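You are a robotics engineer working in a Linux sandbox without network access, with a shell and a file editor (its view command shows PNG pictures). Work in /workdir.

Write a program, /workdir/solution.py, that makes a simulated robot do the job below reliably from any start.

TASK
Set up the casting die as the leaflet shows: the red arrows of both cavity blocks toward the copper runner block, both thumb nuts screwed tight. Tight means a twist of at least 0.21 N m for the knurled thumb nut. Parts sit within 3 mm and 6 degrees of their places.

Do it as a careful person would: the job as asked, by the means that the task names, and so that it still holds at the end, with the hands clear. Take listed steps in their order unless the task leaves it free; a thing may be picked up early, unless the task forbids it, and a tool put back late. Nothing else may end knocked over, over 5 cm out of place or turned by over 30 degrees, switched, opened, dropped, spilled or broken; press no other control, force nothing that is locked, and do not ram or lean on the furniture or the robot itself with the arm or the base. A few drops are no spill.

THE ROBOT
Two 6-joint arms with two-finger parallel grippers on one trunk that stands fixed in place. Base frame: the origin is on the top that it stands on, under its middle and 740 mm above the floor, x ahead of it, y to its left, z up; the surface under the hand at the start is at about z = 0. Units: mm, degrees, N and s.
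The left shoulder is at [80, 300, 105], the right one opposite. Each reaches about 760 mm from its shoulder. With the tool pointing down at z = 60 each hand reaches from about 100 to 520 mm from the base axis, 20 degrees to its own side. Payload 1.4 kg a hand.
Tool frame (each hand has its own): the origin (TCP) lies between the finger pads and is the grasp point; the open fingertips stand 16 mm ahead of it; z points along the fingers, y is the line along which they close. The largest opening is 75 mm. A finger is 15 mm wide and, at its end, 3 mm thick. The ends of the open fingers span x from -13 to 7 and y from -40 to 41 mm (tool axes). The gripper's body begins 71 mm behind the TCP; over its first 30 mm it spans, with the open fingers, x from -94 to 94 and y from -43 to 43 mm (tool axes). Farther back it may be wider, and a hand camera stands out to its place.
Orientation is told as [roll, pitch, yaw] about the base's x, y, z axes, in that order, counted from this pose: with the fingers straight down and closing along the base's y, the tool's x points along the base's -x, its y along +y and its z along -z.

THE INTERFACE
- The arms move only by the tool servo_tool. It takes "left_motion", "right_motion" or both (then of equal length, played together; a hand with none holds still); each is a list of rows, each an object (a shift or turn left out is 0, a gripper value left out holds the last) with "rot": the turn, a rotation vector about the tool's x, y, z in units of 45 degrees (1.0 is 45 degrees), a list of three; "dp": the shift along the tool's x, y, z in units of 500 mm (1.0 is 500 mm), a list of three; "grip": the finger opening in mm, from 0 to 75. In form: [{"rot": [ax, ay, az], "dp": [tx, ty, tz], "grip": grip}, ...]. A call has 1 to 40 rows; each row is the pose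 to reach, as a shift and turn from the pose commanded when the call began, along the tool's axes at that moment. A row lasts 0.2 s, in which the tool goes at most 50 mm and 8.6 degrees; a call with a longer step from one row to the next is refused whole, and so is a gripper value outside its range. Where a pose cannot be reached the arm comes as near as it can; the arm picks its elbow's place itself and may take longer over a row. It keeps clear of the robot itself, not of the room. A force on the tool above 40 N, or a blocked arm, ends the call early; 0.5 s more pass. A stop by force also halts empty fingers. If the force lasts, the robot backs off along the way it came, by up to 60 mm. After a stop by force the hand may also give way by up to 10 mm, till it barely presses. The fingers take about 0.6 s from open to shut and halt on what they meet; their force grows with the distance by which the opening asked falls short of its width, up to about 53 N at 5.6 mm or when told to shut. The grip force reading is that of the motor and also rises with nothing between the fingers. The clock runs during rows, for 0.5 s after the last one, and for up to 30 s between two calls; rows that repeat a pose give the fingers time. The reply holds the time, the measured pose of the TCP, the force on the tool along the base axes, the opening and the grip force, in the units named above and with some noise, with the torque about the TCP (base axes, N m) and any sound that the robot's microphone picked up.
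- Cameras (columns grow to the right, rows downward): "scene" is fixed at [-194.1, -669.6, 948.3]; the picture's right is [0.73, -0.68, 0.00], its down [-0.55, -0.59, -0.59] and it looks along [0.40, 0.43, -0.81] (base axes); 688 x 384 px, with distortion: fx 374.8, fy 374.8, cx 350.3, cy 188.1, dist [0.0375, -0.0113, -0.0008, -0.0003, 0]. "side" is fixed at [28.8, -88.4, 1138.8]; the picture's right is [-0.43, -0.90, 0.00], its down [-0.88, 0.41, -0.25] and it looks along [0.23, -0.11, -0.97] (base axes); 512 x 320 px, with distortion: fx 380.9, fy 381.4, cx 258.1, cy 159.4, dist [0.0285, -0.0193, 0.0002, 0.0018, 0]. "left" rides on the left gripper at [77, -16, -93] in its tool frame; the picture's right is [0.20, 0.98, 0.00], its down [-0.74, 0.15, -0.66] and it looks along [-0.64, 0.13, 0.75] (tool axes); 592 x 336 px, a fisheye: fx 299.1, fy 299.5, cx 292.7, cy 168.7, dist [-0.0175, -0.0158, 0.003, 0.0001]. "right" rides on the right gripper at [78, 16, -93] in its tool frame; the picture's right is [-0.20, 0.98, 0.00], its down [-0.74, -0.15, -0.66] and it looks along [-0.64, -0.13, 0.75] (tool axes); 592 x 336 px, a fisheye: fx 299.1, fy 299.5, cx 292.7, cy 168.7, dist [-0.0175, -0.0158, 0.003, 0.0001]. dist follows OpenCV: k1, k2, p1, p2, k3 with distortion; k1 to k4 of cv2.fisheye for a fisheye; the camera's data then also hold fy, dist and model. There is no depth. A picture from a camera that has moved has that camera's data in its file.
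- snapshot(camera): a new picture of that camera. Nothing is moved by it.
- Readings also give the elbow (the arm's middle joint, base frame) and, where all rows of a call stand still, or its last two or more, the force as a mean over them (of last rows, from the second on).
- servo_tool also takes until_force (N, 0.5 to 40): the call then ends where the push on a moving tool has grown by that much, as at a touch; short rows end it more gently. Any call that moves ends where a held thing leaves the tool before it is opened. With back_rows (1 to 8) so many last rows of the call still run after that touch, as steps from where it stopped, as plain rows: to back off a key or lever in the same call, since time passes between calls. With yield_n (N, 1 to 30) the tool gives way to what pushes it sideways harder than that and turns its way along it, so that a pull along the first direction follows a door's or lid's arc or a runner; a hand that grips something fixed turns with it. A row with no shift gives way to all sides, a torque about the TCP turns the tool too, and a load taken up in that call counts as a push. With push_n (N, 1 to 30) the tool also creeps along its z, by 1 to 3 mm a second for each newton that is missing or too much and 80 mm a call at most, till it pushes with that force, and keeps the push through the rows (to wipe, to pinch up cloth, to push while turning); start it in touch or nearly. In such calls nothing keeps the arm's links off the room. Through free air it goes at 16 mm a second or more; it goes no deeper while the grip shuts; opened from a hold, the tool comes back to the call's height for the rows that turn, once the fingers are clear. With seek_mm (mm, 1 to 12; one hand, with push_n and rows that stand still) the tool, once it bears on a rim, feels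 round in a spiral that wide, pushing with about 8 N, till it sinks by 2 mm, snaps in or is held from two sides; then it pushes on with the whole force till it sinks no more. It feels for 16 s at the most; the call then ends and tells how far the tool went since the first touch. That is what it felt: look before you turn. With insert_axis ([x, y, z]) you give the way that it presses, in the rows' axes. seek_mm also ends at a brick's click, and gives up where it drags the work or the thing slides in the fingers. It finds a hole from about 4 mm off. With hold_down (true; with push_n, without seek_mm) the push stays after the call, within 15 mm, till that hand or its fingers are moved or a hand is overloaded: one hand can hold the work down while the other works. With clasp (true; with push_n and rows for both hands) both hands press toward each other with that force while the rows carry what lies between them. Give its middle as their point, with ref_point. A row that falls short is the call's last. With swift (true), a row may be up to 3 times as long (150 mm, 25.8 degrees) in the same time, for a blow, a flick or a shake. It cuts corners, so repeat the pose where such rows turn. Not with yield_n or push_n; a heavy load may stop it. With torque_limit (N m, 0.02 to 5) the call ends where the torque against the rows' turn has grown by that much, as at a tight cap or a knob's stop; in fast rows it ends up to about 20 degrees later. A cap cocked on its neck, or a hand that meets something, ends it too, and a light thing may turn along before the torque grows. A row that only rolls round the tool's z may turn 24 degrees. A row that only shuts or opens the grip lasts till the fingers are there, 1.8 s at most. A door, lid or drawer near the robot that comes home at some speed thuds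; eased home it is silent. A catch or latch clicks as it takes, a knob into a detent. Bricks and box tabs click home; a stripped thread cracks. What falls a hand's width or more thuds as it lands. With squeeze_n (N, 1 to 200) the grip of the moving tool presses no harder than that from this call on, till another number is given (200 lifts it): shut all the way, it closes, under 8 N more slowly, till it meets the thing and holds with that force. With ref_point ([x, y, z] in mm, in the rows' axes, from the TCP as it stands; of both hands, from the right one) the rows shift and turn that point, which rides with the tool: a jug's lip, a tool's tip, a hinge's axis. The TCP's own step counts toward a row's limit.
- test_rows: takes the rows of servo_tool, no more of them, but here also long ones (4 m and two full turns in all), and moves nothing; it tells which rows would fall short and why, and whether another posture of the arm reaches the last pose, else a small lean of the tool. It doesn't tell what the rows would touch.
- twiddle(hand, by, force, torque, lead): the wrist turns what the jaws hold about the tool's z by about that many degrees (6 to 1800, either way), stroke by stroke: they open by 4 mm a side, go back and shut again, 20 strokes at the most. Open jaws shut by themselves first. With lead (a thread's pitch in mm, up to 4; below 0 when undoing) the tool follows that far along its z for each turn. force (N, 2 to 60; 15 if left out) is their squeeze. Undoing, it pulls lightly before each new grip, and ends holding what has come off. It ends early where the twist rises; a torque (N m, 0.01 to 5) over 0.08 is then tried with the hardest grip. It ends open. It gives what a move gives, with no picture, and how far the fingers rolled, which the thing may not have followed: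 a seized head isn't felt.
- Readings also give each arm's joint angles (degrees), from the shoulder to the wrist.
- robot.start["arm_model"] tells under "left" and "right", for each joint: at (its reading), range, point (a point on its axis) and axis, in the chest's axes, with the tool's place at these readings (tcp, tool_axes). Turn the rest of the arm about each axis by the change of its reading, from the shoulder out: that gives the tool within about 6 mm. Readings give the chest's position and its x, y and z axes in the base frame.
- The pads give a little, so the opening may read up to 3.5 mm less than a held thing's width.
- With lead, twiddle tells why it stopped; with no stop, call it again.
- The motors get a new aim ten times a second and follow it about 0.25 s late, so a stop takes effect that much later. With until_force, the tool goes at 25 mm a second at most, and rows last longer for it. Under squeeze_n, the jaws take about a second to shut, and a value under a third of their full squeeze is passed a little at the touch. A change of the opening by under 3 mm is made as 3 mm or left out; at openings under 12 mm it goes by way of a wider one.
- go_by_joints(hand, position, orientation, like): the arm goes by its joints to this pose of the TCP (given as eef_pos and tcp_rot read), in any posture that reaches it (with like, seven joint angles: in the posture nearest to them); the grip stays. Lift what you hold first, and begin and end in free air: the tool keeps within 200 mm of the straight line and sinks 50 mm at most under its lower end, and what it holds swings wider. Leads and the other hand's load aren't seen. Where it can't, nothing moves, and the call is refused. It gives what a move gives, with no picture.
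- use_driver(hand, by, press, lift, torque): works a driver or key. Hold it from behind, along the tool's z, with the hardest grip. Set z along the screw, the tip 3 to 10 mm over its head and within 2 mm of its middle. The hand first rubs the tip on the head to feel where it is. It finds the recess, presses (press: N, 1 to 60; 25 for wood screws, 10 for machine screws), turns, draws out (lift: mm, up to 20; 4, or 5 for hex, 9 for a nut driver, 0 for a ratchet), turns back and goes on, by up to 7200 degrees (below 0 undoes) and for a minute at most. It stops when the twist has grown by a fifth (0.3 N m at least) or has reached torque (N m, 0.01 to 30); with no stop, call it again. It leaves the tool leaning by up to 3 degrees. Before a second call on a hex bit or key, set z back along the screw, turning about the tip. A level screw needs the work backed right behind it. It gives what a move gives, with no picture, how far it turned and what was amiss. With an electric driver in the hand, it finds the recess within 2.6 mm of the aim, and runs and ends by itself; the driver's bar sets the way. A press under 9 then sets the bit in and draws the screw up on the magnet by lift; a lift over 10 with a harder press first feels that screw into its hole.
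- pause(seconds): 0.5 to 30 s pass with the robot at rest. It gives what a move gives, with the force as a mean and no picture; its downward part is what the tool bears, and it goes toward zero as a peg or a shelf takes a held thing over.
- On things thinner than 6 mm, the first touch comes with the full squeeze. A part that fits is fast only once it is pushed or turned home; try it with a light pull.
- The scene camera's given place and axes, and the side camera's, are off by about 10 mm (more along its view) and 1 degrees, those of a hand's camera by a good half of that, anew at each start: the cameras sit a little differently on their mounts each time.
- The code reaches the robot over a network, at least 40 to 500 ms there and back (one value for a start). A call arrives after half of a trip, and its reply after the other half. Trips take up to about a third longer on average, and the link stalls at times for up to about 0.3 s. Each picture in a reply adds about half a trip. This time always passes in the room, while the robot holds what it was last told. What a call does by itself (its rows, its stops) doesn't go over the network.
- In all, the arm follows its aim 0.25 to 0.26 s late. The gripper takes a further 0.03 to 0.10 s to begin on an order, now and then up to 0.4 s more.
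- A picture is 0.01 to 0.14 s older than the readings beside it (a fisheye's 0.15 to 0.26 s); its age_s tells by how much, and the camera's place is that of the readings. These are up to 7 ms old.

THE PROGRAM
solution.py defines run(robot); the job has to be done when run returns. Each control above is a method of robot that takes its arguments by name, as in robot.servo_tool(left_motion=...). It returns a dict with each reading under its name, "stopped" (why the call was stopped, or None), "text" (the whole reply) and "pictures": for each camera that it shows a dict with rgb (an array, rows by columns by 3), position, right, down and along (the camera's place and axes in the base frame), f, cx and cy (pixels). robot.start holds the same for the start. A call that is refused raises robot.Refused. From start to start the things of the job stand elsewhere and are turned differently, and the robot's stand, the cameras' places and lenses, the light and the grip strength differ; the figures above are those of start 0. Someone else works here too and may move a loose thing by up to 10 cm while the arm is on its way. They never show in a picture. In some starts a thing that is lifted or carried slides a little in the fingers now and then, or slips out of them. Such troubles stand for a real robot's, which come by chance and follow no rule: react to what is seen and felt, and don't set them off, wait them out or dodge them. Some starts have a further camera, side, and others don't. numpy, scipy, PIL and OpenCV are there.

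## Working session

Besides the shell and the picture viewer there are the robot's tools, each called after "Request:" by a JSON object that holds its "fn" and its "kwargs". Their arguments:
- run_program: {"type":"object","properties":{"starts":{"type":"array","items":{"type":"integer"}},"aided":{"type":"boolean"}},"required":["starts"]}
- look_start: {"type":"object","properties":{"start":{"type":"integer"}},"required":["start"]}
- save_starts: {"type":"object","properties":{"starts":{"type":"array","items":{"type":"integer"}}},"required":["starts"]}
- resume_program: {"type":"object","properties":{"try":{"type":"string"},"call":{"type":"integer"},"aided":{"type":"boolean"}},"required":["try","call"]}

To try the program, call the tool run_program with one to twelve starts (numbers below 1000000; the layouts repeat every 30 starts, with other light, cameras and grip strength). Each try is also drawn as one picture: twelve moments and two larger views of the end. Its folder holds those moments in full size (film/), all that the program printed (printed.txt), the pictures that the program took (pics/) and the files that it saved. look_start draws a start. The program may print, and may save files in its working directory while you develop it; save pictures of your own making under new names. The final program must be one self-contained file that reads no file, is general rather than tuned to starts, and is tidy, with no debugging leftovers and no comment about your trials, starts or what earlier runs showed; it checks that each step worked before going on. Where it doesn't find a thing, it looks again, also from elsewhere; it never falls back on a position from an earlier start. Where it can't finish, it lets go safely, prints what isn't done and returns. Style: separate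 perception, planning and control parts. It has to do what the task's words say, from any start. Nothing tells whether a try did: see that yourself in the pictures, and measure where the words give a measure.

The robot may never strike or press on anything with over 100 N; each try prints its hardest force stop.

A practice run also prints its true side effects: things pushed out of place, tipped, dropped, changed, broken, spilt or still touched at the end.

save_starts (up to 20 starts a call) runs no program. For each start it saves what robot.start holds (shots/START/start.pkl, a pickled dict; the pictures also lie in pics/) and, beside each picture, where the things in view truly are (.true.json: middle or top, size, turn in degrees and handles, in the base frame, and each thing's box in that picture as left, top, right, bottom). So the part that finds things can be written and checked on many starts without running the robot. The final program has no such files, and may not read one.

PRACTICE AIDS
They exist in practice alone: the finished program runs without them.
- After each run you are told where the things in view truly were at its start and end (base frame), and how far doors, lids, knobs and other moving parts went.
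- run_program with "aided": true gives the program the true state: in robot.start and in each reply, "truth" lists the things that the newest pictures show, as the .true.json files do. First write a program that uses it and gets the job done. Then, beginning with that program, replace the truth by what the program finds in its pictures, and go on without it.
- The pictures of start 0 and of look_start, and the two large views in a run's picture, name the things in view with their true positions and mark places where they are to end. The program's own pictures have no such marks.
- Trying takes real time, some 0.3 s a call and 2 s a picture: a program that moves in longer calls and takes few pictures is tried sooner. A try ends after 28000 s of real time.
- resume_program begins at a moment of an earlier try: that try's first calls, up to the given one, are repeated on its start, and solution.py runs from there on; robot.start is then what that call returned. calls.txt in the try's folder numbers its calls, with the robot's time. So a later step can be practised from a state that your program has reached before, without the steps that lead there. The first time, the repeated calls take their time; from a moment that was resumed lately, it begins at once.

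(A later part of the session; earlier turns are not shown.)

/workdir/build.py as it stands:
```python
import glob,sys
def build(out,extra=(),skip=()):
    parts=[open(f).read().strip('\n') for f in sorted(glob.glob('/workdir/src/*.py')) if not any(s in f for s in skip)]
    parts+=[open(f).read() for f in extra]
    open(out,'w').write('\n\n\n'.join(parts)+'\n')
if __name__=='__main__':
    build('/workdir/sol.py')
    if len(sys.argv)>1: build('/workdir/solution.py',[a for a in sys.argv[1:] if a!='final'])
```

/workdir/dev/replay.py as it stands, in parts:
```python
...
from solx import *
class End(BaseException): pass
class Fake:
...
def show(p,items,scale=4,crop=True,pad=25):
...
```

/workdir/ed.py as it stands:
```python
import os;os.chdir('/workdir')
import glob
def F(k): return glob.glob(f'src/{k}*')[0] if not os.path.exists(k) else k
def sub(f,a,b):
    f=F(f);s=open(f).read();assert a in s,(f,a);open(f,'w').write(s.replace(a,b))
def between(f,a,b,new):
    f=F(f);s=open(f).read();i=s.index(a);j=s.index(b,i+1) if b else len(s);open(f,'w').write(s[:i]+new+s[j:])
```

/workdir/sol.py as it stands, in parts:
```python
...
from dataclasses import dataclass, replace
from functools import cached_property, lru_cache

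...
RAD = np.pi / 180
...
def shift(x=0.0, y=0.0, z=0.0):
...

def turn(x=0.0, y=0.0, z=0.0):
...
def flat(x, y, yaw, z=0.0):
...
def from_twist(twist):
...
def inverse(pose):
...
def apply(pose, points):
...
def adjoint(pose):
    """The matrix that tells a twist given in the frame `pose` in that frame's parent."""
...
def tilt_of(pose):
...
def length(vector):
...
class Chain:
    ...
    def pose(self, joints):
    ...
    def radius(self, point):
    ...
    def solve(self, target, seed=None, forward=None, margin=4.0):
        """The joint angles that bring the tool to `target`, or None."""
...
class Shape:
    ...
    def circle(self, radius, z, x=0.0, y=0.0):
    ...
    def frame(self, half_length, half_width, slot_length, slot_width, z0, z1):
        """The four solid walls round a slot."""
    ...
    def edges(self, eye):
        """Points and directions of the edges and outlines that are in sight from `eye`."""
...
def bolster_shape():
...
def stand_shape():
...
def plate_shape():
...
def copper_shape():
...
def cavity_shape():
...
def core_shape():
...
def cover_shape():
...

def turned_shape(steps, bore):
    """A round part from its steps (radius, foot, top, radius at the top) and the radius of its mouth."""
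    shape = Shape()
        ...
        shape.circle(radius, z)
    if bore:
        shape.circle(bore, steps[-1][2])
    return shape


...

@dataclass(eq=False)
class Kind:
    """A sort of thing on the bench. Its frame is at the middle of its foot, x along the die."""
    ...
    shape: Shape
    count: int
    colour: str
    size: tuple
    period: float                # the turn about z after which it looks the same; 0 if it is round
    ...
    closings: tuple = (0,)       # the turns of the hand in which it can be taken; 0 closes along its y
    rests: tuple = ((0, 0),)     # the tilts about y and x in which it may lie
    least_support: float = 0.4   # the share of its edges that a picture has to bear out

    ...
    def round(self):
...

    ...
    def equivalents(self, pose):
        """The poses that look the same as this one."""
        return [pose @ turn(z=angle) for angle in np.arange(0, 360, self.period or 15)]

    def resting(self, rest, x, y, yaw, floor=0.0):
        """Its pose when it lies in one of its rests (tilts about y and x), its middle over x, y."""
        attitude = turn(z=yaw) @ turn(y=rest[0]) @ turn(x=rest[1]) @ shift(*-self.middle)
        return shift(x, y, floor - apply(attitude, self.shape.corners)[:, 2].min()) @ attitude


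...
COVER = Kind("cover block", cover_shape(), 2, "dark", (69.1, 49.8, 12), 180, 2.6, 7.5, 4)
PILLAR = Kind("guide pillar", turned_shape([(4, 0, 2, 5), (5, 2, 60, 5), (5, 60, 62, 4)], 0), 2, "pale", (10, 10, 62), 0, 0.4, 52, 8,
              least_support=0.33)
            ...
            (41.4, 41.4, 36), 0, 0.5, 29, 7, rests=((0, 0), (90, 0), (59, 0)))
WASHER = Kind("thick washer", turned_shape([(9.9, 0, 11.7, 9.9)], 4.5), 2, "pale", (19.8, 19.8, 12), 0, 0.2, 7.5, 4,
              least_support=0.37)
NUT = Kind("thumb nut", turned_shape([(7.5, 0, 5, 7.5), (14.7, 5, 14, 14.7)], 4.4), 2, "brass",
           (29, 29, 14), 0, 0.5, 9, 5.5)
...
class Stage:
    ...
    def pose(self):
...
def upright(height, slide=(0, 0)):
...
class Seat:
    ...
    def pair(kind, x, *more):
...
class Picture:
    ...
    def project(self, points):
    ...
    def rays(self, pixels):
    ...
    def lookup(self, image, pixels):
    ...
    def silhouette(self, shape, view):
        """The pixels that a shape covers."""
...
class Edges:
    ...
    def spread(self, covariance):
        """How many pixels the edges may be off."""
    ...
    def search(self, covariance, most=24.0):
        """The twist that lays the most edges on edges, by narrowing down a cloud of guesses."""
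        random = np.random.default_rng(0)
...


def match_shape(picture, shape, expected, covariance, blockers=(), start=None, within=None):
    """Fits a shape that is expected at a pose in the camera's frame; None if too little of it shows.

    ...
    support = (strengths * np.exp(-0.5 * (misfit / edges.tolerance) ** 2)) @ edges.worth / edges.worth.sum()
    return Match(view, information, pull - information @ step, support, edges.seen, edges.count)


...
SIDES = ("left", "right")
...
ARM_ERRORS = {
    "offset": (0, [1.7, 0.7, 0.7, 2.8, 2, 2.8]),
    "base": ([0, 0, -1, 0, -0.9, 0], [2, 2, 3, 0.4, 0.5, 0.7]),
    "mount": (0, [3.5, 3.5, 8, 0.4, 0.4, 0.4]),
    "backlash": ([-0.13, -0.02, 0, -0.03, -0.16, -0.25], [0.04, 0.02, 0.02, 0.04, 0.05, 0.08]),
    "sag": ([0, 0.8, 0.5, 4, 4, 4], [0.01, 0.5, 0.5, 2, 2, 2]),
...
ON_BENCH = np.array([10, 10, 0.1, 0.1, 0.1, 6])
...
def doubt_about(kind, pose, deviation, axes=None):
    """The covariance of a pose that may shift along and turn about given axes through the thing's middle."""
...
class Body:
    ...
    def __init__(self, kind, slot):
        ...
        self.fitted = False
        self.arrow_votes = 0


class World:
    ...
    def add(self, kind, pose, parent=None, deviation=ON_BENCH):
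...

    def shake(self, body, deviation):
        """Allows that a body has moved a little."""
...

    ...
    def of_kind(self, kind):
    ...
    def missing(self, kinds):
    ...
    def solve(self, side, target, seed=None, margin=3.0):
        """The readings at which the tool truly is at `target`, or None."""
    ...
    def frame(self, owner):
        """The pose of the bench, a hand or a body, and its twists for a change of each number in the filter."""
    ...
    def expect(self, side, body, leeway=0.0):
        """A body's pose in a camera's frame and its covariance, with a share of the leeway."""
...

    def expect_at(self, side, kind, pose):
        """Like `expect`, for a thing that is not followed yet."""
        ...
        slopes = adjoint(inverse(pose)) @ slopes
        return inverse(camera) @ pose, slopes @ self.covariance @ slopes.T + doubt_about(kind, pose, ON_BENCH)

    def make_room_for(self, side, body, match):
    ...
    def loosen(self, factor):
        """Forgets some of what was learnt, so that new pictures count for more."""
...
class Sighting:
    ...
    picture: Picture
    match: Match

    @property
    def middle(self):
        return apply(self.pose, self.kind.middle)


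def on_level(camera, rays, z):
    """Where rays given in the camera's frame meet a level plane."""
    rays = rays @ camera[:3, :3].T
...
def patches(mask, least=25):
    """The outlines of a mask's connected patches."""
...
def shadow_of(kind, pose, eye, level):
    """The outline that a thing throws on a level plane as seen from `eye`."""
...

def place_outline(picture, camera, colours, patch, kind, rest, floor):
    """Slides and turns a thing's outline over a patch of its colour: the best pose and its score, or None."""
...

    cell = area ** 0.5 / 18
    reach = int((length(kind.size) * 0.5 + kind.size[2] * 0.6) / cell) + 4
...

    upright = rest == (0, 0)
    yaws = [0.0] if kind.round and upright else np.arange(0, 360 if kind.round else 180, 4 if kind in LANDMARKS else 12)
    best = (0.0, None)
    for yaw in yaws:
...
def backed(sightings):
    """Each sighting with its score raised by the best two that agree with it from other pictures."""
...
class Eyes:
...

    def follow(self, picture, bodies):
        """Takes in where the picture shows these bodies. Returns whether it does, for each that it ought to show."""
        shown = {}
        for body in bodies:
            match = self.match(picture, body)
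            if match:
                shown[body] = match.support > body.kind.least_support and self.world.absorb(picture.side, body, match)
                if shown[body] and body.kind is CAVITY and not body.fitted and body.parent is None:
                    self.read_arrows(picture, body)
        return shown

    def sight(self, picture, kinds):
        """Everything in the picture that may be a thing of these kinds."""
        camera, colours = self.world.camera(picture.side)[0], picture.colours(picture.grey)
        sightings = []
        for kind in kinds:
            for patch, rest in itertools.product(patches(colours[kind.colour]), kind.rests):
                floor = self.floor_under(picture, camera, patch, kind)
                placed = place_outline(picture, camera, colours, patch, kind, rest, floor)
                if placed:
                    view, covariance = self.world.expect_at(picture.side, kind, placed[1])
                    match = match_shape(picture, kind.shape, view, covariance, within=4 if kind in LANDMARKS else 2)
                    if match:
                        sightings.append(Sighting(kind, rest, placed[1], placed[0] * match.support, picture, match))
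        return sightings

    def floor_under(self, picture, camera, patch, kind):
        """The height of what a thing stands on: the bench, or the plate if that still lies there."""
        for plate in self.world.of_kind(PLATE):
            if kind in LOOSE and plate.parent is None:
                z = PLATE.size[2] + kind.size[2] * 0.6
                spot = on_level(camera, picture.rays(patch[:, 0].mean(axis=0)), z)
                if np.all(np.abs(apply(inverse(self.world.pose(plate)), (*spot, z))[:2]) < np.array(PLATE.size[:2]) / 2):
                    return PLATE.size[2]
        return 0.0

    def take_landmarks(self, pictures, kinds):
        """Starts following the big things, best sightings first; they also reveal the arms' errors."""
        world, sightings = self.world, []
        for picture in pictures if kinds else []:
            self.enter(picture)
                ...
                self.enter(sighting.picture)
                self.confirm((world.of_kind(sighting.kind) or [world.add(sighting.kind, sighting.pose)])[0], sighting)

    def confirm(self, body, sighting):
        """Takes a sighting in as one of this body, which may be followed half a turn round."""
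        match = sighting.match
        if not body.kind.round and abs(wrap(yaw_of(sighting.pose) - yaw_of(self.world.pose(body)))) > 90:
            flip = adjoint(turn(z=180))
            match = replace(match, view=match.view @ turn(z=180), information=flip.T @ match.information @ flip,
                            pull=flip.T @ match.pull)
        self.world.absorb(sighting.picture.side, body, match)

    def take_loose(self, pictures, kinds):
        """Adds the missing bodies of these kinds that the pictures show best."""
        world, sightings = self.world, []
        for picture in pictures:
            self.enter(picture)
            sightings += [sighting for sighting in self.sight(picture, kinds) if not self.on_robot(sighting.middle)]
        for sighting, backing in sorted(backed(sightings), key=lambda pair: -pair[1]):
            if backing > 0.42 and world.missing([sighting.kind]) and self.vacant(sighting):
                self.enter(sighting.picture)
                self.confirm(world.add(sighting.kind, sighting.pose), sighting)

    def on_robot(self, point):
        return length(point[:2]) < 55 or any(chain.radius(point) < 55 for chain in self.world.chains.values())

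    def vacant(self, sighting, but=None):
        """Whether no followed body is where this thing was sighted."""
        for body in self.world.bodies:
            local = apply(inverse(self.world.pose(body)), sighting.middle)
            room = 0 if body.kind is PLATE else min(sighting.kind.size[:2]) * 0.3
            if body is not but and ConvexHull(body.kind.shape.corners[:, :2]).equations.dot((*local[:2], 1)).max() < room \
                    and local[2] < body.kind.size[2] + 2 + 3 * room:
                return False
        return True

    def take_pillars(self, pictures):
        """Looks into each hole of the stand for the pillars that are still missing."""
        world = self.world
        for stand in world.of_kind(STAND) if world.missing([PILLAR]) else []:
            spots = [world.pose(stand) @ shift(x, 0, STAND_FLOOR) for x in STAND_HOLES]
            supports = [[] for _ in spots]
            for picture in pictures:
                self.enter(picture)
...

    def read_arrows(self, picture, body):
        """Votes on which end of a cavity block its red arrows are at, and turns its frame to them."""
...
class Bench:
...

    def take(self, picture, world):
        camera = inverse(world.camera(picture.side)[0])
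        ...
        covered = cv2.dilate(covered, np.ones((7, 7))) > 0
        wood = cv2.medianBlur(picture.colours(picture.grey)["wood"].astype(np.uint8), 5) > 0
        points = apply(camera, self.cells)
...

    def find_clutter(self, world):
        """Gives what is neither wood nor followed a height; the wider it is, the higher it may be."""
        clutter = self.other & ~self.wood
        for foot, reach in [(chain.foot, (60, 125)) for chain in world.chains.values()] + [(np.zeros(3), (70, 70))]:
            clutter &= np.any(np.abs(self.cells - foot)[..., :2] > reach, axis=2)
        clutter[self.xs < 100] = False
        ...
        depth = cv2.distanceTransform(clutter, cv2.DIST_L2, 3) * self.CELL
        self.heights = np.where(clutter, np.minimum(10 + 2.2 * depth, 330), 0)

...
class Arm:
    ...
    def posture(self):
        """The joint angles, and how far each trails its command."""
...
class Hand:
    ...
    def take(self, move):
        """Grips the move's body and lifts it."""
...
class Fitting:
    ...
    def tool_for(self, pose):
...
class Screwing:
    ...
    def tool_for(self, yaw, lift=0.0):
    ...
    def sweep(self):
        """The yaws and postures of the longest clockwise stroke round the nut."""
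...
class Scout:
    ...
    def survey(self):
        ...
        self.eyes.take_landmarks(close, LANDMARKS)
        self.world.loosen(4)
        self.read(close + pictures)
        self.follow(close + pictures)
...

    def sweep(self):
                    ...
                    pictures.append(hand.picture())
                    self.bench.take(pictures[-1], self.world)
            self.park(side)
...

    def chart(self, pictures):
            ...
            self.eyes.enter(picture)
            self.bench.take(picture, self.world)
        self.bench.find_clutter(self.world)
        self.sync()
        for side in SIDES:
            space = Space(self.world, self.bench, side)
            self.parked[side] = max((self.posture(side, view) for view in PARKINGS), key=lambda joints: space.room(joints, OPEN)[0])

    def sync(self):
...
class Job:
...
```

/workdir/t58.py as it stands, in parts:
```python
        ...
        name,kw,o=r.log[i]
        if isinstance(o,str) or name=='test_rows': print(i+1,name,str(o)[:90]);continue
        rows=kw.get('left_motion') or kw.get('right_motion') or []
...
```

View /workdir/v/f.png

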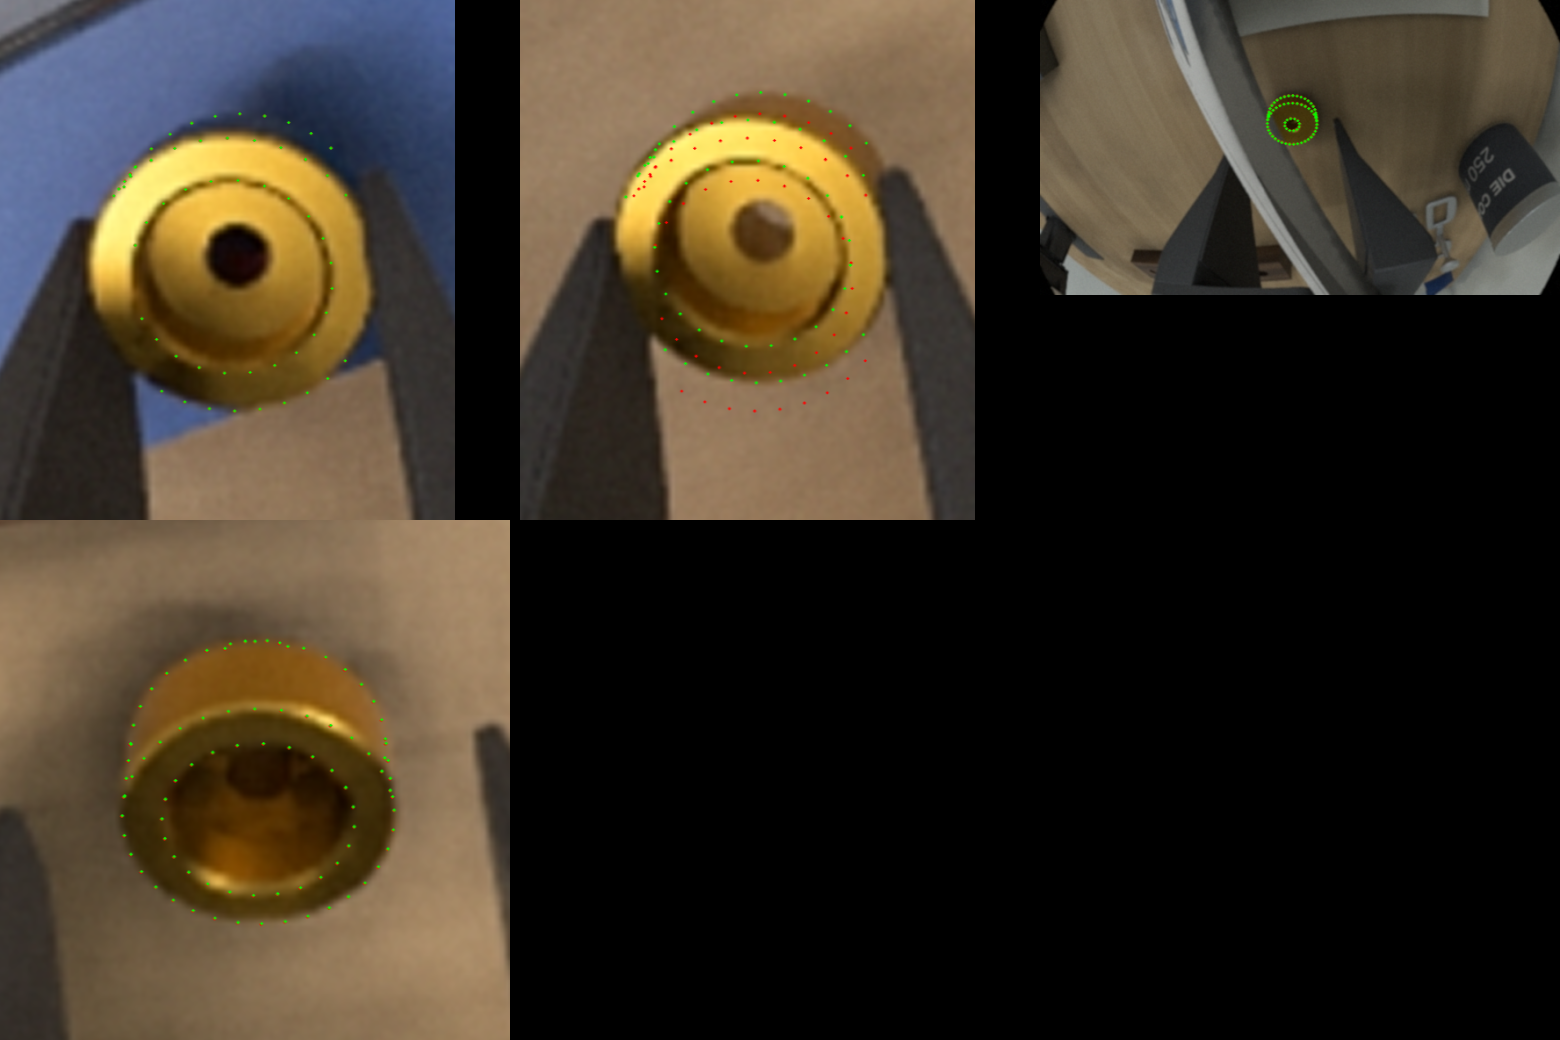

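```bash
cd /workdir && sed -i "s/if isinstance(o,str) or name=='test_rows'/if isinstance(o,str) or name in ('test_rows','snapshot')/; s/str(o)\[:90\]/str(o)[:30]/" t58.py && python3 t58.py 042_start66:864:867:left 042_start66:466:472:right 042_start69:464:471:right | cut -c1-200; cat > t59.py <<'E'
from dev.replay import *
ims=[]
for run in sys.argv[1:]:
    ck=sorted([f for f in glob.glob(f'runs/{run}/ck_*.pkl') if f.split('ck_')[1][:-4].isdigit()],key=lambda f:int(f.split('ck_')[1][:-4]))[0].split('ck_')[1][:-4]
    r,j=at(run,ck);B=j.scout.bench;W=j.world
    im=np.zeros((*B.wood.shape,3),np.uint8);im[B.wood]=(60,90,120);h=B.heights;im[h>0]=np.stack([np.clip(h*1.5+40,0,255)]*3,-1)[h>0]
    im=cv2.resize(im,None,fx=4,fy=4,interpolation=cv2.INTER_NEAREST)
    for b in W.bodies:
        for p in apply(W.pose(b),b.kind.shape.probes): cv2.circle(im,(int((p[1]+1105)*.4),int((p[0]+255)*.4)),0,(0,255,0),-1)
    im=im[80:400,::-1][::-1];ims.append(im.copy())
    p=r.start['pictures']['scene']['rgb'][...,::-1];ims.append(np.pad(p[:320],((0,0),(0,880-p.shape[1]),(0,0))))
montage(ims,'v/f.png',2,1)
E
python3 t59.py 042_start87 042_start74
```

```text
864 servo_tool 7 [289.1, 131.8, 90.9] [-2.4, -3.0, 38.4] [ 29.1   3.2 108.6  64.8  91.9  67.5] [-2.8, 2.0, -0.2] [0.05, 0.04, 0.46] 28.8
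865 servo_tool 2 [287.0, 131.7, 90.3] [-2.1, -3.0, 35.7] [ 29.5   3.4 108.6  64.8  91.9  65.1] [-2.5, 2.5, -2.0] [0.0, 0.02, 0.02] 40.0
866 servo_tool 14 [287.7, 130.2, 123.6] [-2.0, -2.9, 35.4] [ 29.7   3.3 101.1  72.5  91.8  65. ] [-1.0, 0.5, -2.0] [-0.01, -0.08, -0.02] 40.0
867 servo_tool 17 [180.6, 421.9, 152.0] [-0.1, -0.5, 45.2] [-45.4 -12.5 109.5  82.5  89.9  -0.2] [3.2, 1.7, 2.3] [0.08, 0.0, 0.05] 40.0
466 servo_tool 9 [298.7, 17.2, 85.2] [1.1, 10.3, 164.0] [  63.6   24.3   86.4   68.5  100.3 -100.3] [0.4, 0.1, -0.2] [-0.05, 0.01, 0.01] 26.7
467 servo_tool 9 [299.1, 16.5, 80.7] [1.6, 9.8, 164.0] [  63.3   24.9   86.5   68.3  100.  -100.6] [0.9, 1.1, -0.4] [0.0, 0.02, 0.0] 26.7
468 servo_tool 31 [296.4, 20.1, 78.8] [5.1, 16.3, 165.7] [ 66.6  27.7  85.1  69.9 106.9 -97.9] [-1.2, -1.9, -0.1] [-0.01, -0.06, 0.02] 26.7
469 servo_tool 8 [295.9, 20.1, 78.3] [5.4, 17.2, 165.4] [ 67.   28.   85.1  69.9 107.8 -97.1] [-1.3, -1.0, 4.6] [0.04, -0.02, 0.0] 27.0
470 servo_tool 12 [298.3, 24.5, 90.5] [2.8, 18.9, 165.3] [ 67.5  26.2  85.4  68.6 109.1 -97.4] [-2.0, -3.7, -1.5] [0.02, 0.02, -0.02] 26.7
471 servo_tool 13 [299.1, 23.1, 107.0] [4.1, 18.9, 165.3] [ 67.3  26.9  80.8  74.  109.3 -97.1] [0.4, 0.7, -2.0] [0.03, 0.02, -0.01] 26.7
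472 test_rows {'stopped': None, 'text': 'eve
464 servo_tool 23 [475.5, -257.0, 49.0] [0.4, -1.2, -0.3] [ 5.2 44.3 60.4 74.1 89.7  5.5] [-3.8, -0.5, -1.4] [-0.02, -0.02, 0.0] 47.5
465 snapshot {'stopped': None, 'text': 'tak
466 servo_tool 27 [476.5, -257.8, 32.2] [0.5, -1.5, -0.5] [ 5.1 44.4 64.  70.1 89.7  5.5] [-1.5, 0.1, 0.5] [-0.01, -0.01, -0.01] 47.5
467 snapshot {'stopped': None, 'text': 'tak
468 servo_tool 20 [475.3, -258.3, 29.8] [0.3, -1.2, -0.4] [ 5.1 44.4 64.5 69.8 89.8  5.4] [0.4, 0.1, 0.4] [0.0, 0.01, 0.02] 47.5
469 snapshot {'stopped': None, 'text': 'tak
470 servo_tool 20 [478.8, -257.7, 34.0] [0.5, -1.9, -0.3] [ 5.1 44.4 63.5 70.2 89.7  5.4] [2.2, -0.2, 0.7] [0.01, 0.0, -0.01] 47.5
471 snapshot {'stopped': None, 'text': 'tak
```

View /workdir/v/f.png

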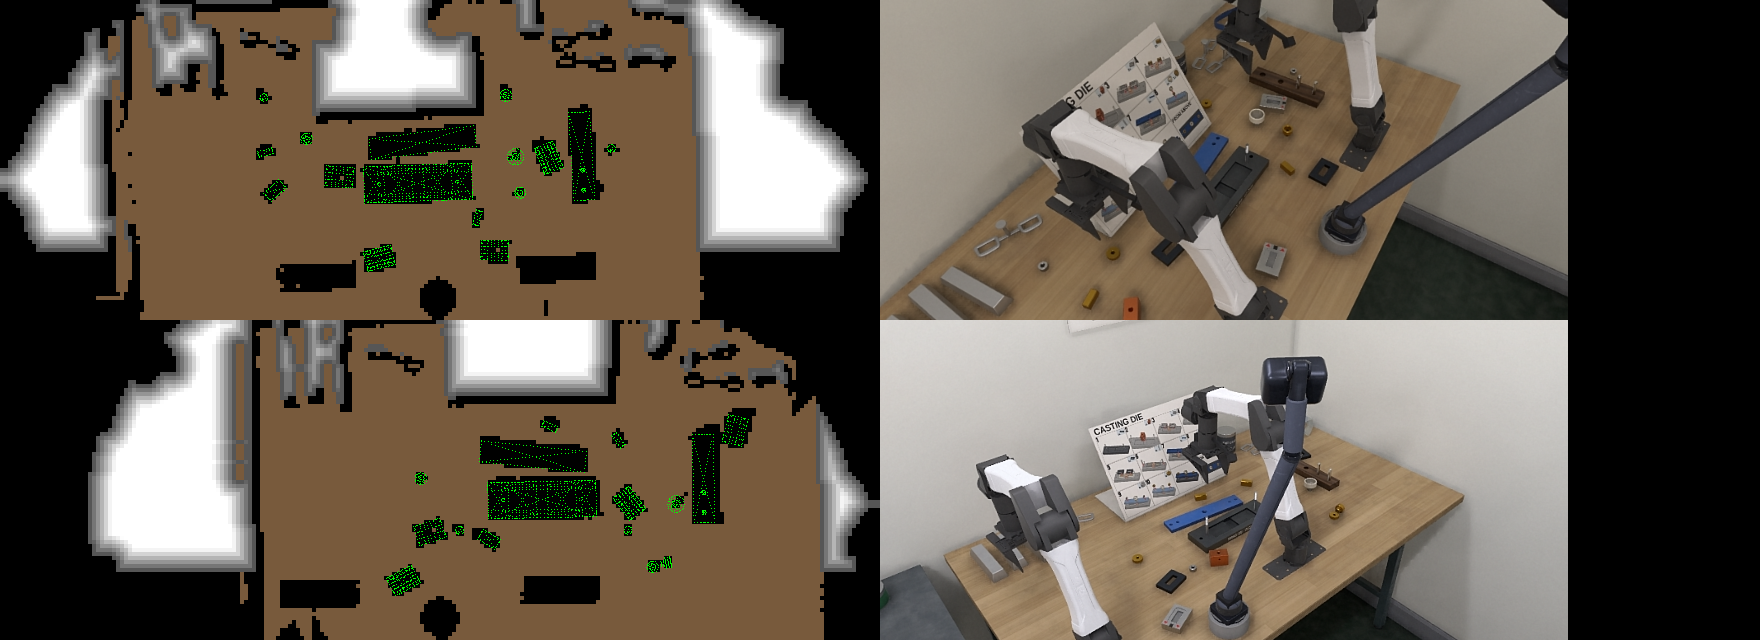

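```bash
cd /workdir && cat > t60.py <<'E'
from dev.replay import *
import traceback
r,(j,t)=at('042_start66','t867')
for s,sc in j.nuts.items():
    print(sc.hand.side,sc.at_nut,sc.height,sc.frame[:3,3]);y,p=sc.sweep();print(len(y),p[0],p[len(p)//2],p[-1]);yaw=y[len(y)//2]
    print(j.world.solve(sc.hand.side,sc.tool_for(yaw,36),p[len(p)//2],-50),sc.arm.chain.solve(sc.tool_for(yaw,36),margin=-90))
W=j.world
for s in SIDES:
    for n in ('offset','base','mount','play','sag'): print('  ',s,n,W.mean[W.errors[s][n]])
E
python3 t60.py; grep -n "turn\|TAKE th\|TIGHT" runs/042_start66/trace.txt | tail -42 | awk '{printf "%s;", $0}' | tr -s ' ' | cut -c1-1800
```

```text
left False 0.45449052152677893 [281.08 147.94  71.97]
34 [ 29.14  -3.49 115.28  64.64  91.52 106.44] [ 38.94   9.13 101.95  65.36  91.54  -2.77] [  47.26   -3.96  115.58   64.67   91.56 -106.45]
[38.88  8.62 94.34 73.48 91.54 -2.83] [35.24  8.66 95.14 76.16 90.02 -4.28]
right False 0.6756018676854723 [291.84 -45.77  71.99]
34 [  50.81   13.6    97.61   74.2    89.56 -106.71] [43.41 26.98 79.33 79.19 89.47  4.89] [ 37.12  13.36  98.18  74.07  89.41 110.59]
[43.34 27.18 70.85 87.47 89.47  4.81] [47.08 26.25 71.98 81.75 90.03  4.45]
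   left offset [-3.57 -0.19  0.32  3.12 -1.93 -1.35]
   left base [ 3.15  1.42 -2.09  0.21 -0.53 -0.02]
   left mount [-2.65 -4.85  8.86 -0.25  0.4  -0.24]
   left play [ 0.    0.    0.    0.   -0.04 -0.  ]
   left sag [0.   1.   1.33 6.17 4.8  4.97]
   right offset [ 4.75  0.12  0.5  -5.68 -0.17 -0.82]
   right base [-1.77 -3.68  2.68 -0.21 -0.97 -1.46]
   right mount [ 3.83  3.43 -2.1  -0.74  0.4  -0.76]
   right play [ 0.   -0.    0.    0.   -0.13 -0.  ]
   right sag [ 0.    1.78 -1.97  4.92  9.76  4.3 ]
208:557 TAKE thick washer left pitch 0 cost 7.7 5.0 seat [304.3 461.0 -0.0];224:588 TAKE thick washer right pitch 0 cost 9.6 6.7 seat [369.3 -201.5 -0.0];241:621 TAKE thumb nut left pitch 0 cost 5.6 2.6 seat [395.8 298.9 -0.1];256: 654 turn 34 0.06 h 7.8 0.04 14.7;258: 663 turn 34 0.12 h 7.1 0.08 12.5;260: 672 turn 34 -0.0 h 6.8 0.03 12.8;262: 681 turn 34 0.14 h 5.5 0.1 14.5;264: 690 turn 34 0.02 h 4.7 0.09 7.2;266: 699 turn 34 0.04 h 4.3 0.07 12.2;268: 708 turn 34 0.09 h 3.2 0.09 9.6;270: 717 turn 34 0.03 h 2.8 0.05 11.3;272: 726 turn 34 0.02 h 2.2 0.09 11.5;274: 735 turn 34 0.17 h 1.4 0.18 9.2;275:739 TAKE thumb nut right pitch 0 cost 9.2 4.5 seat [170.7 -223.3 -0.1];292: 782 turn 34 -0.0 h 8.6 0.07 7.5;294: 788 turn 34 0.03 h 9.5 0.09 11.5;296: 794 turn 34 0.05 h 7.8 0.07 9.2;298: 800 turn 34 0.02 h 7.1 0.08 10.9;300: 806 turn 34 -0.04 h 5.9 0.03 12.4;302: 812 turn 34 0.0 h 5.2 0.05 14.2;304: 818 turn 34 -0.01 h 5.3 0.06 6.7;306: 824 turn 34 0.0 h 4.0 0.05 12.1;308: 830 turn 34 -0.04 h 2.8 0.07 9.7;310: 836 turn 34 -0.02 h -0.3 0.14 7.6;316: 854 turn 34 0.17 h 0.4 0.19 7.4;318: 863 turn 4 0.48 h 0.5 0.54 37.5;319: 864 turn 4 0.44 h 0.5 0.46 42.0;320:865 TIGHT 0.44;
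```

```bash
cd /workdir && cp -r src src_042 && cat > e3.py <<'E'
from ed import *
# ---- kinds
sub('24','''    rests: tuple = ((0, 0),)     # the tilts about y and x in which it may lie
''','''    rests: tuple = ((0, 0),)     # the tilts about y and x in which it may lie, the usual ones first
    usual: int = 1               # how many of them need no fall
    tipping: float = 14.0        # let go at up to this tilt, it drops onto its foot
    reversible: bool = False     # whether it looks the same upside down
''')
sub('24','''        return [pose @ turn(z=angle) for angle in np.arange(0, 360, self.period or 15)]
''','''        flips = [np.eye(4)] + [shift(z=self.size[2]) @ turn(y=180)] * self.reversible
        return [pose @ flip @ turn(z=angle) for flip in flips for angle in np.arange(0, 360, self.period or 15)]

    def on_floor(self, pose, floor=0.0):
        """A pose raised or lowered till the thing touches the floor."""
        return shift(z=floor - apply(pose, self.shape.corners)[:, 2].min()) @ pose
''')
between('24','        attitude = turn(z=yaw)',None,'''        return self.on_floor(flat(x, y, yaw) @ turn(y=rest[0]) @ turn(x=rest[1]) @ shift(*-self.middle), floor)


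BLOCK_RESTS = ((0, 0), (0, 90), (90, 0), (180, 0))

BOLSTER = Kind("bolster", bolster_shape(), 1, "grey", (270, 90, 22), 180)
STAND = Kind("pin stand", stand_shape(), 1, "brown", (220, 52, 22), 180)
PLATE = Kind("clamp plate", plate_shape(), 1, "blue", (264, 52, 12), 180, 5.0, 7.5, 4.5,
             rests=BLOCK_RESTS[:1], reversible=True)
COPPER = Kind("copper runner block", copper_shape(), 1, "copper", (28, 50, 38), 180, 5.0, 29, 9, (0, 90), BLOCK_RESTS)
CAVITY = Kind("cavity block", cavity_shape(), 2, "pale", (69.8, 49.4, 20), 360, 5.2, 14.5, 5, (0, 180),
              BLOCK_RESTS + ((0, -90), (-90, 0)))
CORE = Kind("slot core", core_shape(), 2, "brass", (37.4, 15.4, 19), 180, 0.9, 14, 4, (0, 90), BLOCK_RESTS)
COVER = Kind("cover block", cover_shape(), 2, "dark", (69.1, 49.8, 12), 180, 2.6, 7.5, 4,
             rests=BLOCK_RESTS[:3], reversible=True)
PILLAR = Kind("guide pillar", turned_shape([(4, 0, 2, 5), (5, 2, 60, 5), (5, 60, 62, 4)], 0), 2, "pale",
              (10, 10, 62), 0, 0.4, 52, 8, rests=((90, 0),), reversible=True, least_support=0.33)
BUSH = Kind("sprue bush", turned_shape([(7, 0, 11.5, 7), (13.7, 11.5, 24, 13.7)], 9.7), 1, "brass",
            (27.4, 27.4, 24), 0, 0.5, 18.5, 3.5, rests=((0, 0), (90, 0), (60, 0), (180, 0)), usual=3, tipping=9)
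CONE = Kind("pouring cone", turned_shape([(8.3, 0, 12, 8.3), (20.7, 20.7, 36, 20.7)], 17.2), 1, "pale",
            (41.4, 41.4, 36), 0, 0.5, 29, 7, rests=((0, 0), (90, 0), (59, 0), (180, 0)), usual=3, tipping=7)
WASHER = Kind("thick washer", turned_shape([(9.9, 0, 11.7, 9.9)], 4.5), 2, "pale", (19.8, 19.8, 11.7), 0, 0.2, 7.5, 4,
              rests=((0, 0), (90, 0)), reversible=True, least_support=0.37)
NUT = Kind("thumb nut", turned_shape([(7.5, 0, 5, 7.5), (14.7, 5, 14, 14.7)], 4.4), 2, "brass",
           (29, 29, 14), 0, 0.5, 9, 5.5, rests=((0, 0), (90, 0), (35, 0), (180, 0)))

LANDMARKS = (BOLSTER, PLATE, STAND)
LOOSE = (COPPER, CAVITY, CORE, COVER, BUSH, CONE, WASHER, NUT)
''')
sub('22','''def turned_shape(steps, bore):
    """A round part from its steps (radius, foot, top, radius at the top) and the radius of its mouth."""''','''def turned_shape(steps, *bores):
    """A round part from its steps (radius, foot, top, radius at the top) and its bore's radii at top and foot."""''')
sub('22','''    if bore:
        shape.circle(bore, steps[-1][2])
''','''    for radius, z in zip(bores, (steps[-1][2], 0)):
        shape.circle(radius, z)
''')
sub('24','(5, 60, 62, 4)], 0)','(5, 60, 62, 4)])');sub('24','9.9)], 4.5)','9.9)], 4.5, 4.5)');sub('24','14.7)], 4.4)','14.7)], 4.4, 4.4)')
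# ---- match
sub('32','''@dataclass
class Match:''','''def narrow_down(merits, covariance):
    """The best of a cloud of guesses round zero, which each of the merit functions narrows down in turn."""
    random, size = np.random.default_rng(0), len(covariance)
    stiffness = np.linalg.inv(covariance)
    guesses = random.normal(size=(1200, size)) @ np.linalg.cholesky(covariance).T
    for merit in merits:
        best = guesses[np.argsort(0.004 * ((guesses @ stiffness) * guesses).sum(axis=1) - merit(guesses))[:50]]
        scatter = np.linalg.cholesky(0.5 * np.cov(best.T) + 1e-4 * covariance)
        guesses = np.vstack([best, np.repeat(best, 15, axis=0) + random.normal(size=(750, size)) @ scatter.T])
    return best[0]


@dataclass
class Match:''')
sub('32','''    count: int
''','''    count: int
    worth: float                 # about how many independent edge points that is
''')
between('32','        """The twist that lays','def match_shape','''        """The twist that lays the most edges on edges."""
        reach = min(most, 3 * self.spread(covariance) + 2)
        steps, strengths = self.strengths(reach)

        def merit(tolerance, guesses):
            near = np.exp(-0.5 * ((steps[:, None] - steps) / tolerance) ** 2)
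            scores = np.pad((strengths[:, :, None] * near.astype(np.float32)).max(axis=1), ((0, 0), (1, 1)))
            places = np.round((guesses @ self.jacobian.T - steps[0]) * 2 + 1).astype(int).clip(0, len(steps) + 1)
            return scores[np.arange(self.count), places] @ self.worth / self.worth.sum()

        return narrow_down([partial(merit, tolerance) for tolerance in np.geomspace(max(reach / 5, 1.0), 0.7, 5)], covariance)


''')
sub('32','edges.seen, edges.count)','edges.seen, edges.count, edges.worth.sum())')
sub('00','cached_property, lru_cache','cached_property, lru_cache, partial')
# ---- world
sub('34','''SLID =''','''ASLANT = np.array([10, 10, 6, 10, 10, 6])
SLID =''')
sub('34','''        self.arrow_votes = 0
''','''        self.arrow_votes = 0
        self.trust = 1.0         # grows when it was missed in vain; then less support will do
''')
sub('34','''    def shake(self''','''    @contextlib.contextmanager
    def supposing(self):
        """What is learnt in here is forgotten afterwards."""
        kept = self.mean.copy(), self.covariance.copy(), dict(self.postures), list(self.bodies)
        yield
        self.mean, self.covariance, self.postures, self.bodies = kept

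    def shake(self''')
sub('34','def expect_at(self, side, kind, pose):','def expect_at(self, side, kind, pose, deviation):')
sub('34','doubt_about(kind, pose, ON_BENCH)\n','doubt_about(kind, pose, deviation)\n')
# ---- finder
sub('36','''    match: Match

''','''    match: Match
    deviation: np.ndarray

''')
between('36','def place_outline','    cell = area','''def place_outline(picture, camera, colours, patch, kind, rest, floor, widest):
    """Slides and turns a thing's outline over a patch of its colour: the best pose and its score, or None.

    The patch may be up to `widest` times as large as the outline.
    """
    eye, level = camera[:3, 3], apply(kind.resting(rest, 0, 0, 0, floor), kind.middle)[2]
    border = on_level(camera, picture.rays(patch[:, 0]), level)
    middle = (border.min(axis=0) + border.max(axis=0)) / 2
    area = cv2.contourArea(shadow_of(kind, kind.resting(rest, *middle, 0, floor), eye, level))
    share = cv2.contourArea(border.astype(np.float32)) / area
    if length(middle - eye[:2]) > 2.2 * (eye[2] - level) or not 0.3 < share < widest:
        return None

''')
between('36','    upright = rest','    best = (0.0','''    yaws = np.arange(0, 360 if kind.round else 180, 4 if kind in LANDMARKS else 12)
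    if kind.round and rest[0] % 180 == 0:
        yaws = yaws[:1]
''')
# ---- eyes
between('38','    def follow','    def take_landmarks','''    def follow(self, picture, bodies):
        """Takes in where the picture shows these bodies. Returns whether it does, for each that it ought to show."""
        shown = {}
        for body in bodies:
            match = self.match(picture, body)
            if match:
                shown[body] = (match.support * body.trust > body.kind.least_support
                               and self.world.absorb(picture.side, body, match))
                if shown[body] and body.kind is CAVITY and body.parent is None and tilt_of(self.world.pose(body)) < 20:
                    self.read_arrows(picture, body)
        return shown

    def covered(self, picture, bodies):
        """The pixels of these bodies, with a margin."""
        camera, mask = inverse(self.world.camera(picture.side)[0]), np.zeros_like(picture.rim)
        for body in bodies:
            view = camera @ self.world.pose(body)
            if view[2, 3] > 0.3 * length(view[:3, 3]):
                mask |= picture.silhouette(body.kind.shape, view)
        return cv2.dilate(mask, np.ones((5, 5))) > 0

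    def sight(self, picture, kinds, fallen=False, widest=3.5, deviation=ON_BENCH):
        """Everything in the picture that may be a thing of these kinds."""
        world, sightings = self.world, []
        camera, colours = world.camera(picture.side)[0], picture.colours(picture.grey)
        taken = self.covered(picture, [body for body in world.bodies if body.kind not in LANDMARKS])
        colours = {name: mask & ~taken for name, mask in colours.items()}
        for kind in kinds:
            for patch, rest in itertools.product(patches(colours[kind.colour]), kind.rests[:None if fallen else kind.usual]):
                floor = self.floor_under(picture, camera, patch, kind)
                score, pose = place_outline(picture, camera, colours, patch, kind, rest, floor, widest) or (0, None)
                for pose in kind.lookalikes(rest, pose) if score else []:
                    view, covariance = world.expect_at(picture.side, kind, pose, deviation)
                    match = match_shape(picture, kind.shape, view, covariance, within=4 if kind in LANDMARKS else 2)
                    if match:
                        sightings.append(Sighting(kind, rest, pose, score * match.support, picture, match, deviation))
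        return sightings

    def floor_under(self, picture, camera, patch, kind):
        """The height of what a thing lies on: the bench or one of the big things."""
        floor = 0.0
        for body in self.world.bodies if kind not in LANDMARKS else []:
            if body.kind in LANDMARKS:
                pose = self.world.pose(body)
                top = pose[2, 3] + body.kind.size[2]
                spot = on_level(camera, picture.rays(patch[:, 0].mean(axis=0)), top + min(kind.size) * 0.6)
                if np.all(np.abs(apply(inverse(pose), (*spot, top))[:2]) < np.array(body.kind.size[:2]) / 2):
                    floor = max(floor, top)
        return floor

''')
sub('24','''BLOCK_RESTS = (''','''BLOCK_RESTS = (''')
sub('24','''shift(*-self.middle), floor)
''','''shift(*-self.middle), floor)

    def lookalikes(self, rest, pose):
        """The poses in a rest that have the outline of this one."""
        if self.round or self.reversible or rest[0] == 180 or not any(rest):
            return [pose]
        middle = apply(pose, self.middle)
        return [pose, shift(*middle) @ turn(z=180) @ shift(*-middle) @ pose]
''')
between('38','    def confirm','    def take_pillars','''    def confirm(self, body, sighting):
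        """Takes a sighting in as one of this body, which may be followed half a turn round."""
        match = sighting.match
        if (inverse(sighting.pose) @ self.world.pose(body))[0, 0] < 0:
            flip = adjoint(turn(z=180))
            match = replace(match, view=match.view @ turn(z=180), information=flip.T @ match.information @ flip,
                            pull=flip.T @ match.pull)
        self.world.absorb(sighting.picture.side, body, match)

    def adopt(self, sighting):
        """Starts following what was sighted."""
        self.enter(sighting.picture)
        body = self.world.add(sighting.kind, sighting.pose, None, sighting.deviation)
        self.confirm(body, sighting)
        return body

    def calibrate(self, side, pictures):
        """Lays the big things on their colours in all of an arm's pictures at once, however wrong its readings are."""
        world, scenes = self.world, []
        slots = slice(world.errors[side]["offset"].start, world.errors[side]["base"].stop)
        for picture in (picture for picture in pictures if picture.side == side):
            self.enter(picture)
            colours = picture.colours(picture.grey)
            for body in world.bodies:
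                view, slopes = world.view(side, body)
                if body.kind in LANDMARKS and length(view[:3, 3]) < 520 and view[2, 3] > 0.3 * length(view[:3, 3]):
                    scenes.append((picture, body, view, slopes[:, slots], colours[body.kind.colour]))

        def merit(guesses):
            return sum(colour_fit(picture, body.kind, view, guesses @ slopes.T, mask)
                       for picture, body, view, slopes, mask in scenes) / len(scenes) ** 0.5

        if not scenes:
            return
        guess, matches = narrow_down([merit] * 8, world.covariance[slots, slots]), []
        for picture, body, view, slopes, _ in scenes:
            self.enter(picture)
            view = view @ from_twist(slopes @ guess)
            blockers = self.blockers(picture, view, body.kind, body)
            matches.append((match_shape(picture, body.kind.shape, view, world.expect(side, body)[1], blockers, within=4),
                            picture, body))
        for match, picture, body in sorted((each for each in matches if each[0]), key=lambda each: -each[0].support):
            if match.support > 0.55 and match.seen > 0.3:
                self.enter(picture)
                world.absorb(side, body, match)

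    def sight_all(self, pictures, kinds, **manner):
        """The sightings in these pictures with their backing, the best first."""
        sightings = []
        for picture in pictures if kinds else []:
            self.enter(picture)
            sightings += [sighting for sighting in self.sight(picture, kinds, **manner) if self.vacant(sighting)]
        return sorted(backed(sightings), key=lambda pair: -pair[1])

    def take_loose(self, pictures, kinds):
        """Adds the missing bodies of these kinds that the pictures show best."""
        for sighting, backing in self.sight_all(pictures, kinds):
            if backing > 0.42 and self.world.missing([sighting.kind]) and self.vacant(sighting):
                self.adopt(sighting)

    def take_stray(self, pictures, kind):
        """Adds a missing body, however it lies; the rival sightings are each tried against all pictures."""
        for manner in ({}, {"widest": 60}, {"deviation": ASLANT}):
            rivals = []
            for sighting, _ in self.sight_all(pictures, [kind], fallen=True, **manner):
                if len(rivals) < 14 and sighting.score > 0.12 and not any(sighting.resembles(rival) for rival in rivals):
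                    rivals.append(sighting)
            verdicts = [(*self.trial(rival, pictures), rival) for rival in rivals]
            verdicts = [verdict for verdict in verdicts if verdict[1] > kind.least_support + 0.05]
            if verdicts:
                return self.adopt(max(verdicts, key=lambda verdict: verdict[0])[2])
        return None

    def trial(self, sighting, pictures):
        """How much speaks for a sighting in the pictures taken nearest to it, and its mean support there."""
        def distance(picture):
            return length(self.world.chains[picture.side].pose(picture.posture[0])[:3, 3] - sighting.middle)

        evidence, worth = 0.0, 1e-9
        with self.world.supposing():
            body = self.adopt(sighting)
            for picture in sorted(pictures, key=distance)[:4]:
                self.enter(picture)
                match = self.match(picture, body)
                if match:
                    fits = match.support > 0.3 and self.world.absorb(picture.side, body, match)
                    evidence, worth = evidence + match.worth * min(match.support, 1 if fits else 0.3), worth + match.worth
        return (evidence - 0.3 * worth) * (1.0 if any(sighting.rest) else 1.08), evidence / worth

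    def vacant(self, sighting):
        """Whether neither the robot nor a followed body is where this thing was sighted."""
        middle, world = sighting.middle, self.world
        if length(middle[:2]) < 55 or any(chain.radius(middle) < 55 for chain in world.chains.values()):
            return False
        for body in world.bodies:
            outside = np.abs(apply(inverse(world.pose(body)), middle) - body.kind.middle) - np.array(body.kind.size) / 2
            if outside.max() < min(sighting.kind.size) * 0.3:
                return False
        return True

''')
sub('38','self.confirm((world.of_kind(sighting.kind) or [world.add(sighting.kind, sighting.pose)])[0], sighting)','self.confirm((world.of_kind(sighting.kind) or [world.add(sighting.kind, sighting.pose)])[0], sighting)')
sub('36','''        return apply(self.pose, self.kind.middle)
''','''        return apply(self.pose, self.kind.middle)

    def resembles(self, other):
        return self.rest == other.rest and length(self.middle - other.middle) < 5 and self.pose[:3, 2] @ other.pose[:3, 2] > 0.9
''')
sub('36','''def place_outline''','''def colour_fit(picture, kind, view, twists, mask):
    """For each twist of a big thing, how well its top lies on its colour and the bench round it beside that."""
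    half = np.array(kind.size) / 2
    grid = np.array(list(itertools.product(np.linspace(-1, 1, 7), (-1, 1), (0,))))
    ends = np.array([(-1, 0, 0), (1, 0, 0)])
    inside = np.vstack([grid, ends]) * (half - 7) + (0, 0, kind.size[2])
    points = np.vstack([inside, np.vstack([grid, ends]) * (half + 8 + kind.size[2])])
    moved = points + twists[:, None, :3] + np.cross(twists[:, None, 3:] * RAD, points)
    verdicts = np.where(picture.blind, 0, np.where(mask, 1, -1)).astype(np.int8)
    verdicts = picture.lookup(verdicts, picture.project(apply(view, moved)))
    return verdicts[:, :len(inside)].mean(axis=1) - np.maximum(verdicts[:, len(inside):], 0).mean(axis=1)


def place_outline''')
# ---- bench
between('39','    def take(self','        wood = cv2.median','''    def take(self, picture, eyes):
        camera = inverse(eyes.world.camera(picture.side)[0])
        covered = cv2.dilate((picture.blind | eyes.covered(picture, eyes.world.bodies)).astype(np.uint8), np.ones((3, 3))) > 0
''')
sub('39','''the wider it is, the higher it may be."""''','''the wider it is, the higher it may be.

        Its front may lean back, but its sides are taken to be upright.
        """''')
sub('39','''        self.heights = np.where(clutter, np.minimum(10 + 2.2 * depth, 330), 0)''','''        depth = np.where(self.cells[..., 0] > 400, cv2.dilate(depth, np.ones((1, 25))), depth)
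        self.heights = np.where(clutter, np.minimum(10 + 2.2 * depth, 330), 0)''')
sub('68','self.bench.take(pictures[-1], self.world)','self.bench.take(pictures[-1], self.eyes)');sub('68','self.bench.take(picture, self.world)','self.bench.take(picture, self.eyes)')
sub('68','''        self.world.loosen(4)
''','''        for side in SIDES:
            self.eyes.calibrate(side, close + pictures)
        self.world.loosen(4)
''')
E
python3 e3.py && python3 build.py && python3 t55.py 042_start63 left 26 27 28 1 | tail -12
```

```text
1 clamp plate True 0.85 1.0 1 -> 10 [ 34.6  41.5 -52.1   5.4  -6.1  -3.5] 499
27 clamp plate True 0.82 0.96 10 -> 17 [  7.9 -10.3   2.3   0.3  -0.6   0.1] 392
24.74134739588503
26 left [ 61.8  39.7  51.3  84.9  70.5 -76.3] [('clamp', np.float64(0.9)), ('bolst', np.float64(0.72)), ('cover', np.float64(0.68)), ('cover', np.float64(0.72)), ('thick', np.float64(0.72)), ('cavit', np.float64(0.61))]
27 left [63.7 32.4 57.7 70.5 90.  -0. ] [('clamp', np.float64(0.84)), ('bolst', np.float64(0.77)), ('cover', np.float64(0.68)), ('thick', np.float64(0.65)), ('thick', np.float64(0.75)), ('cavit', np.float64(0.54))]
28 right [ 22.4   1.7 105.2  72.8  89.7  66.2] [('clamp', np.float64(0.91)), ('bolst', np.float64(0.76)), ('cover', np.float64(0.84)), ('pouri', np.float64(0.71)), ('thick', np.float64(0.72)), ('cavit', np.float64(0.62)), ('guide', np.float64(0.64)), ('guide', np.float64(0.83))]
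1 left [30.4 10.1 77.7 76.9 89.8 -0.2] [('clamp', np.float64(0.85)), ('bolst', np.float64(0.73)), ('slot ', np.float64(0.79)), ('thick', np.float64(0.7))]
```

```bash
cd /workdir && python3 - <<'E'
from ed import *
sub('24','(90, 0), (35, 0), (180, 0))','(90, 0), (180, 0))')
sub('dev/replay.py','class End(','Body.trust=1.0\nclass End(')
E
python3 build.py; cat dev/x10.py | head -40; cat > t61.py <<'E'
from t52 import *
import time
from multiprocessing import Pool
def chi(W,s):
    e=W.errors[s];return round(sum(((W.mean[e[n]]-ARM_ERRORS[n][0])**2/np.square(ARM_ERRORS[n][1])).sum() for n in ('offset','base','mount')))
def f(run):
    t=time.process_time();s=int(run.split('start')[1]);job,pics=survey_pics(run);W=job.world
    return f"{run} {len(pics)} {gauge(W,s)[1].round(1)} chi {chi(W,'left')} {chi(W,'right')} {[k.name for k in W.missing(LANDMARKS+LOOSE+(PILLAR,))]} {time.process_time()-t:.0f}s"
if __name__=='__main__':
    runs=sys.argv[1:] or [d.split('/')[1] for d in sorted(glob.glob('runs/03[456]_start*')+glob.glob('runs/042_*'))]
    for o in Pool(2).imap(f,runs): print(o,flush=True)
E
OMP_NUM_THREADS=1 OPENBLAS_NUM_THREADS=1 nohup python3 t61.py > t61.out 2>&1 &
```

```text
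import pickle
def run(robot):
    job=Job(robot);job.scout.survey();save(job,'s');W=job.world;rng=np.random.default_rng(int(abs(W.bodies[0].origin[1,3])*100));notes=[]
    order=[b for k in (NUT,WASHER,CORE,BUSH,CONE,PILLAR,COPPER,CAVITY,COVER) for b in W.of_kind(k)[:1 if k in (CAVITY,COVER) else 2]]
    for b in order:
        try:
            pose=W.pose(b)
            if tilt_of(pose)>20 or pose[0,3]<120: continue
            m=job.planner.direct(b,pose,pose)
            if not m or m.cost>11 or job.scout.hand(m.side).arm.hampering(m.postures[0],m.opening): continue
            h=job.scout.hand(m.side);h.take(m)
            for _ in range(40):
                tool=shift(*rng.normal(0,12,2),rng.uniform(25,75))@W.pose(m.side)@turn(rng.uniform(-30,30),rng.uniform(-45,45));q=W.solve(m.side,tool,h.arm.goal)
                if q is not None and q[2]<115 and min(Space(W,job.planner.bench,m.side).room(q,OPEN,h.carried))>10: break
            else: q=h.arm.goal
            h.fly(q);h.load=None;h.arm.bear(0.);h.arm.grip(OPEN);h.sync();W.lose(b);robot.pause(seconds=1.5)
            pics=job.scout.look_round(b.origin[:3,3]);n=len(robot.log)
            save((job,b,[(p.side,p.posture,p.gap) for p in pics]),f'd{n}')
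            W.bodies.append(b);W.put(b,pose)
        except Trouble as t:
            print(b.kind.name,t)
            for h in job.hands.values(): h.back_off()
```

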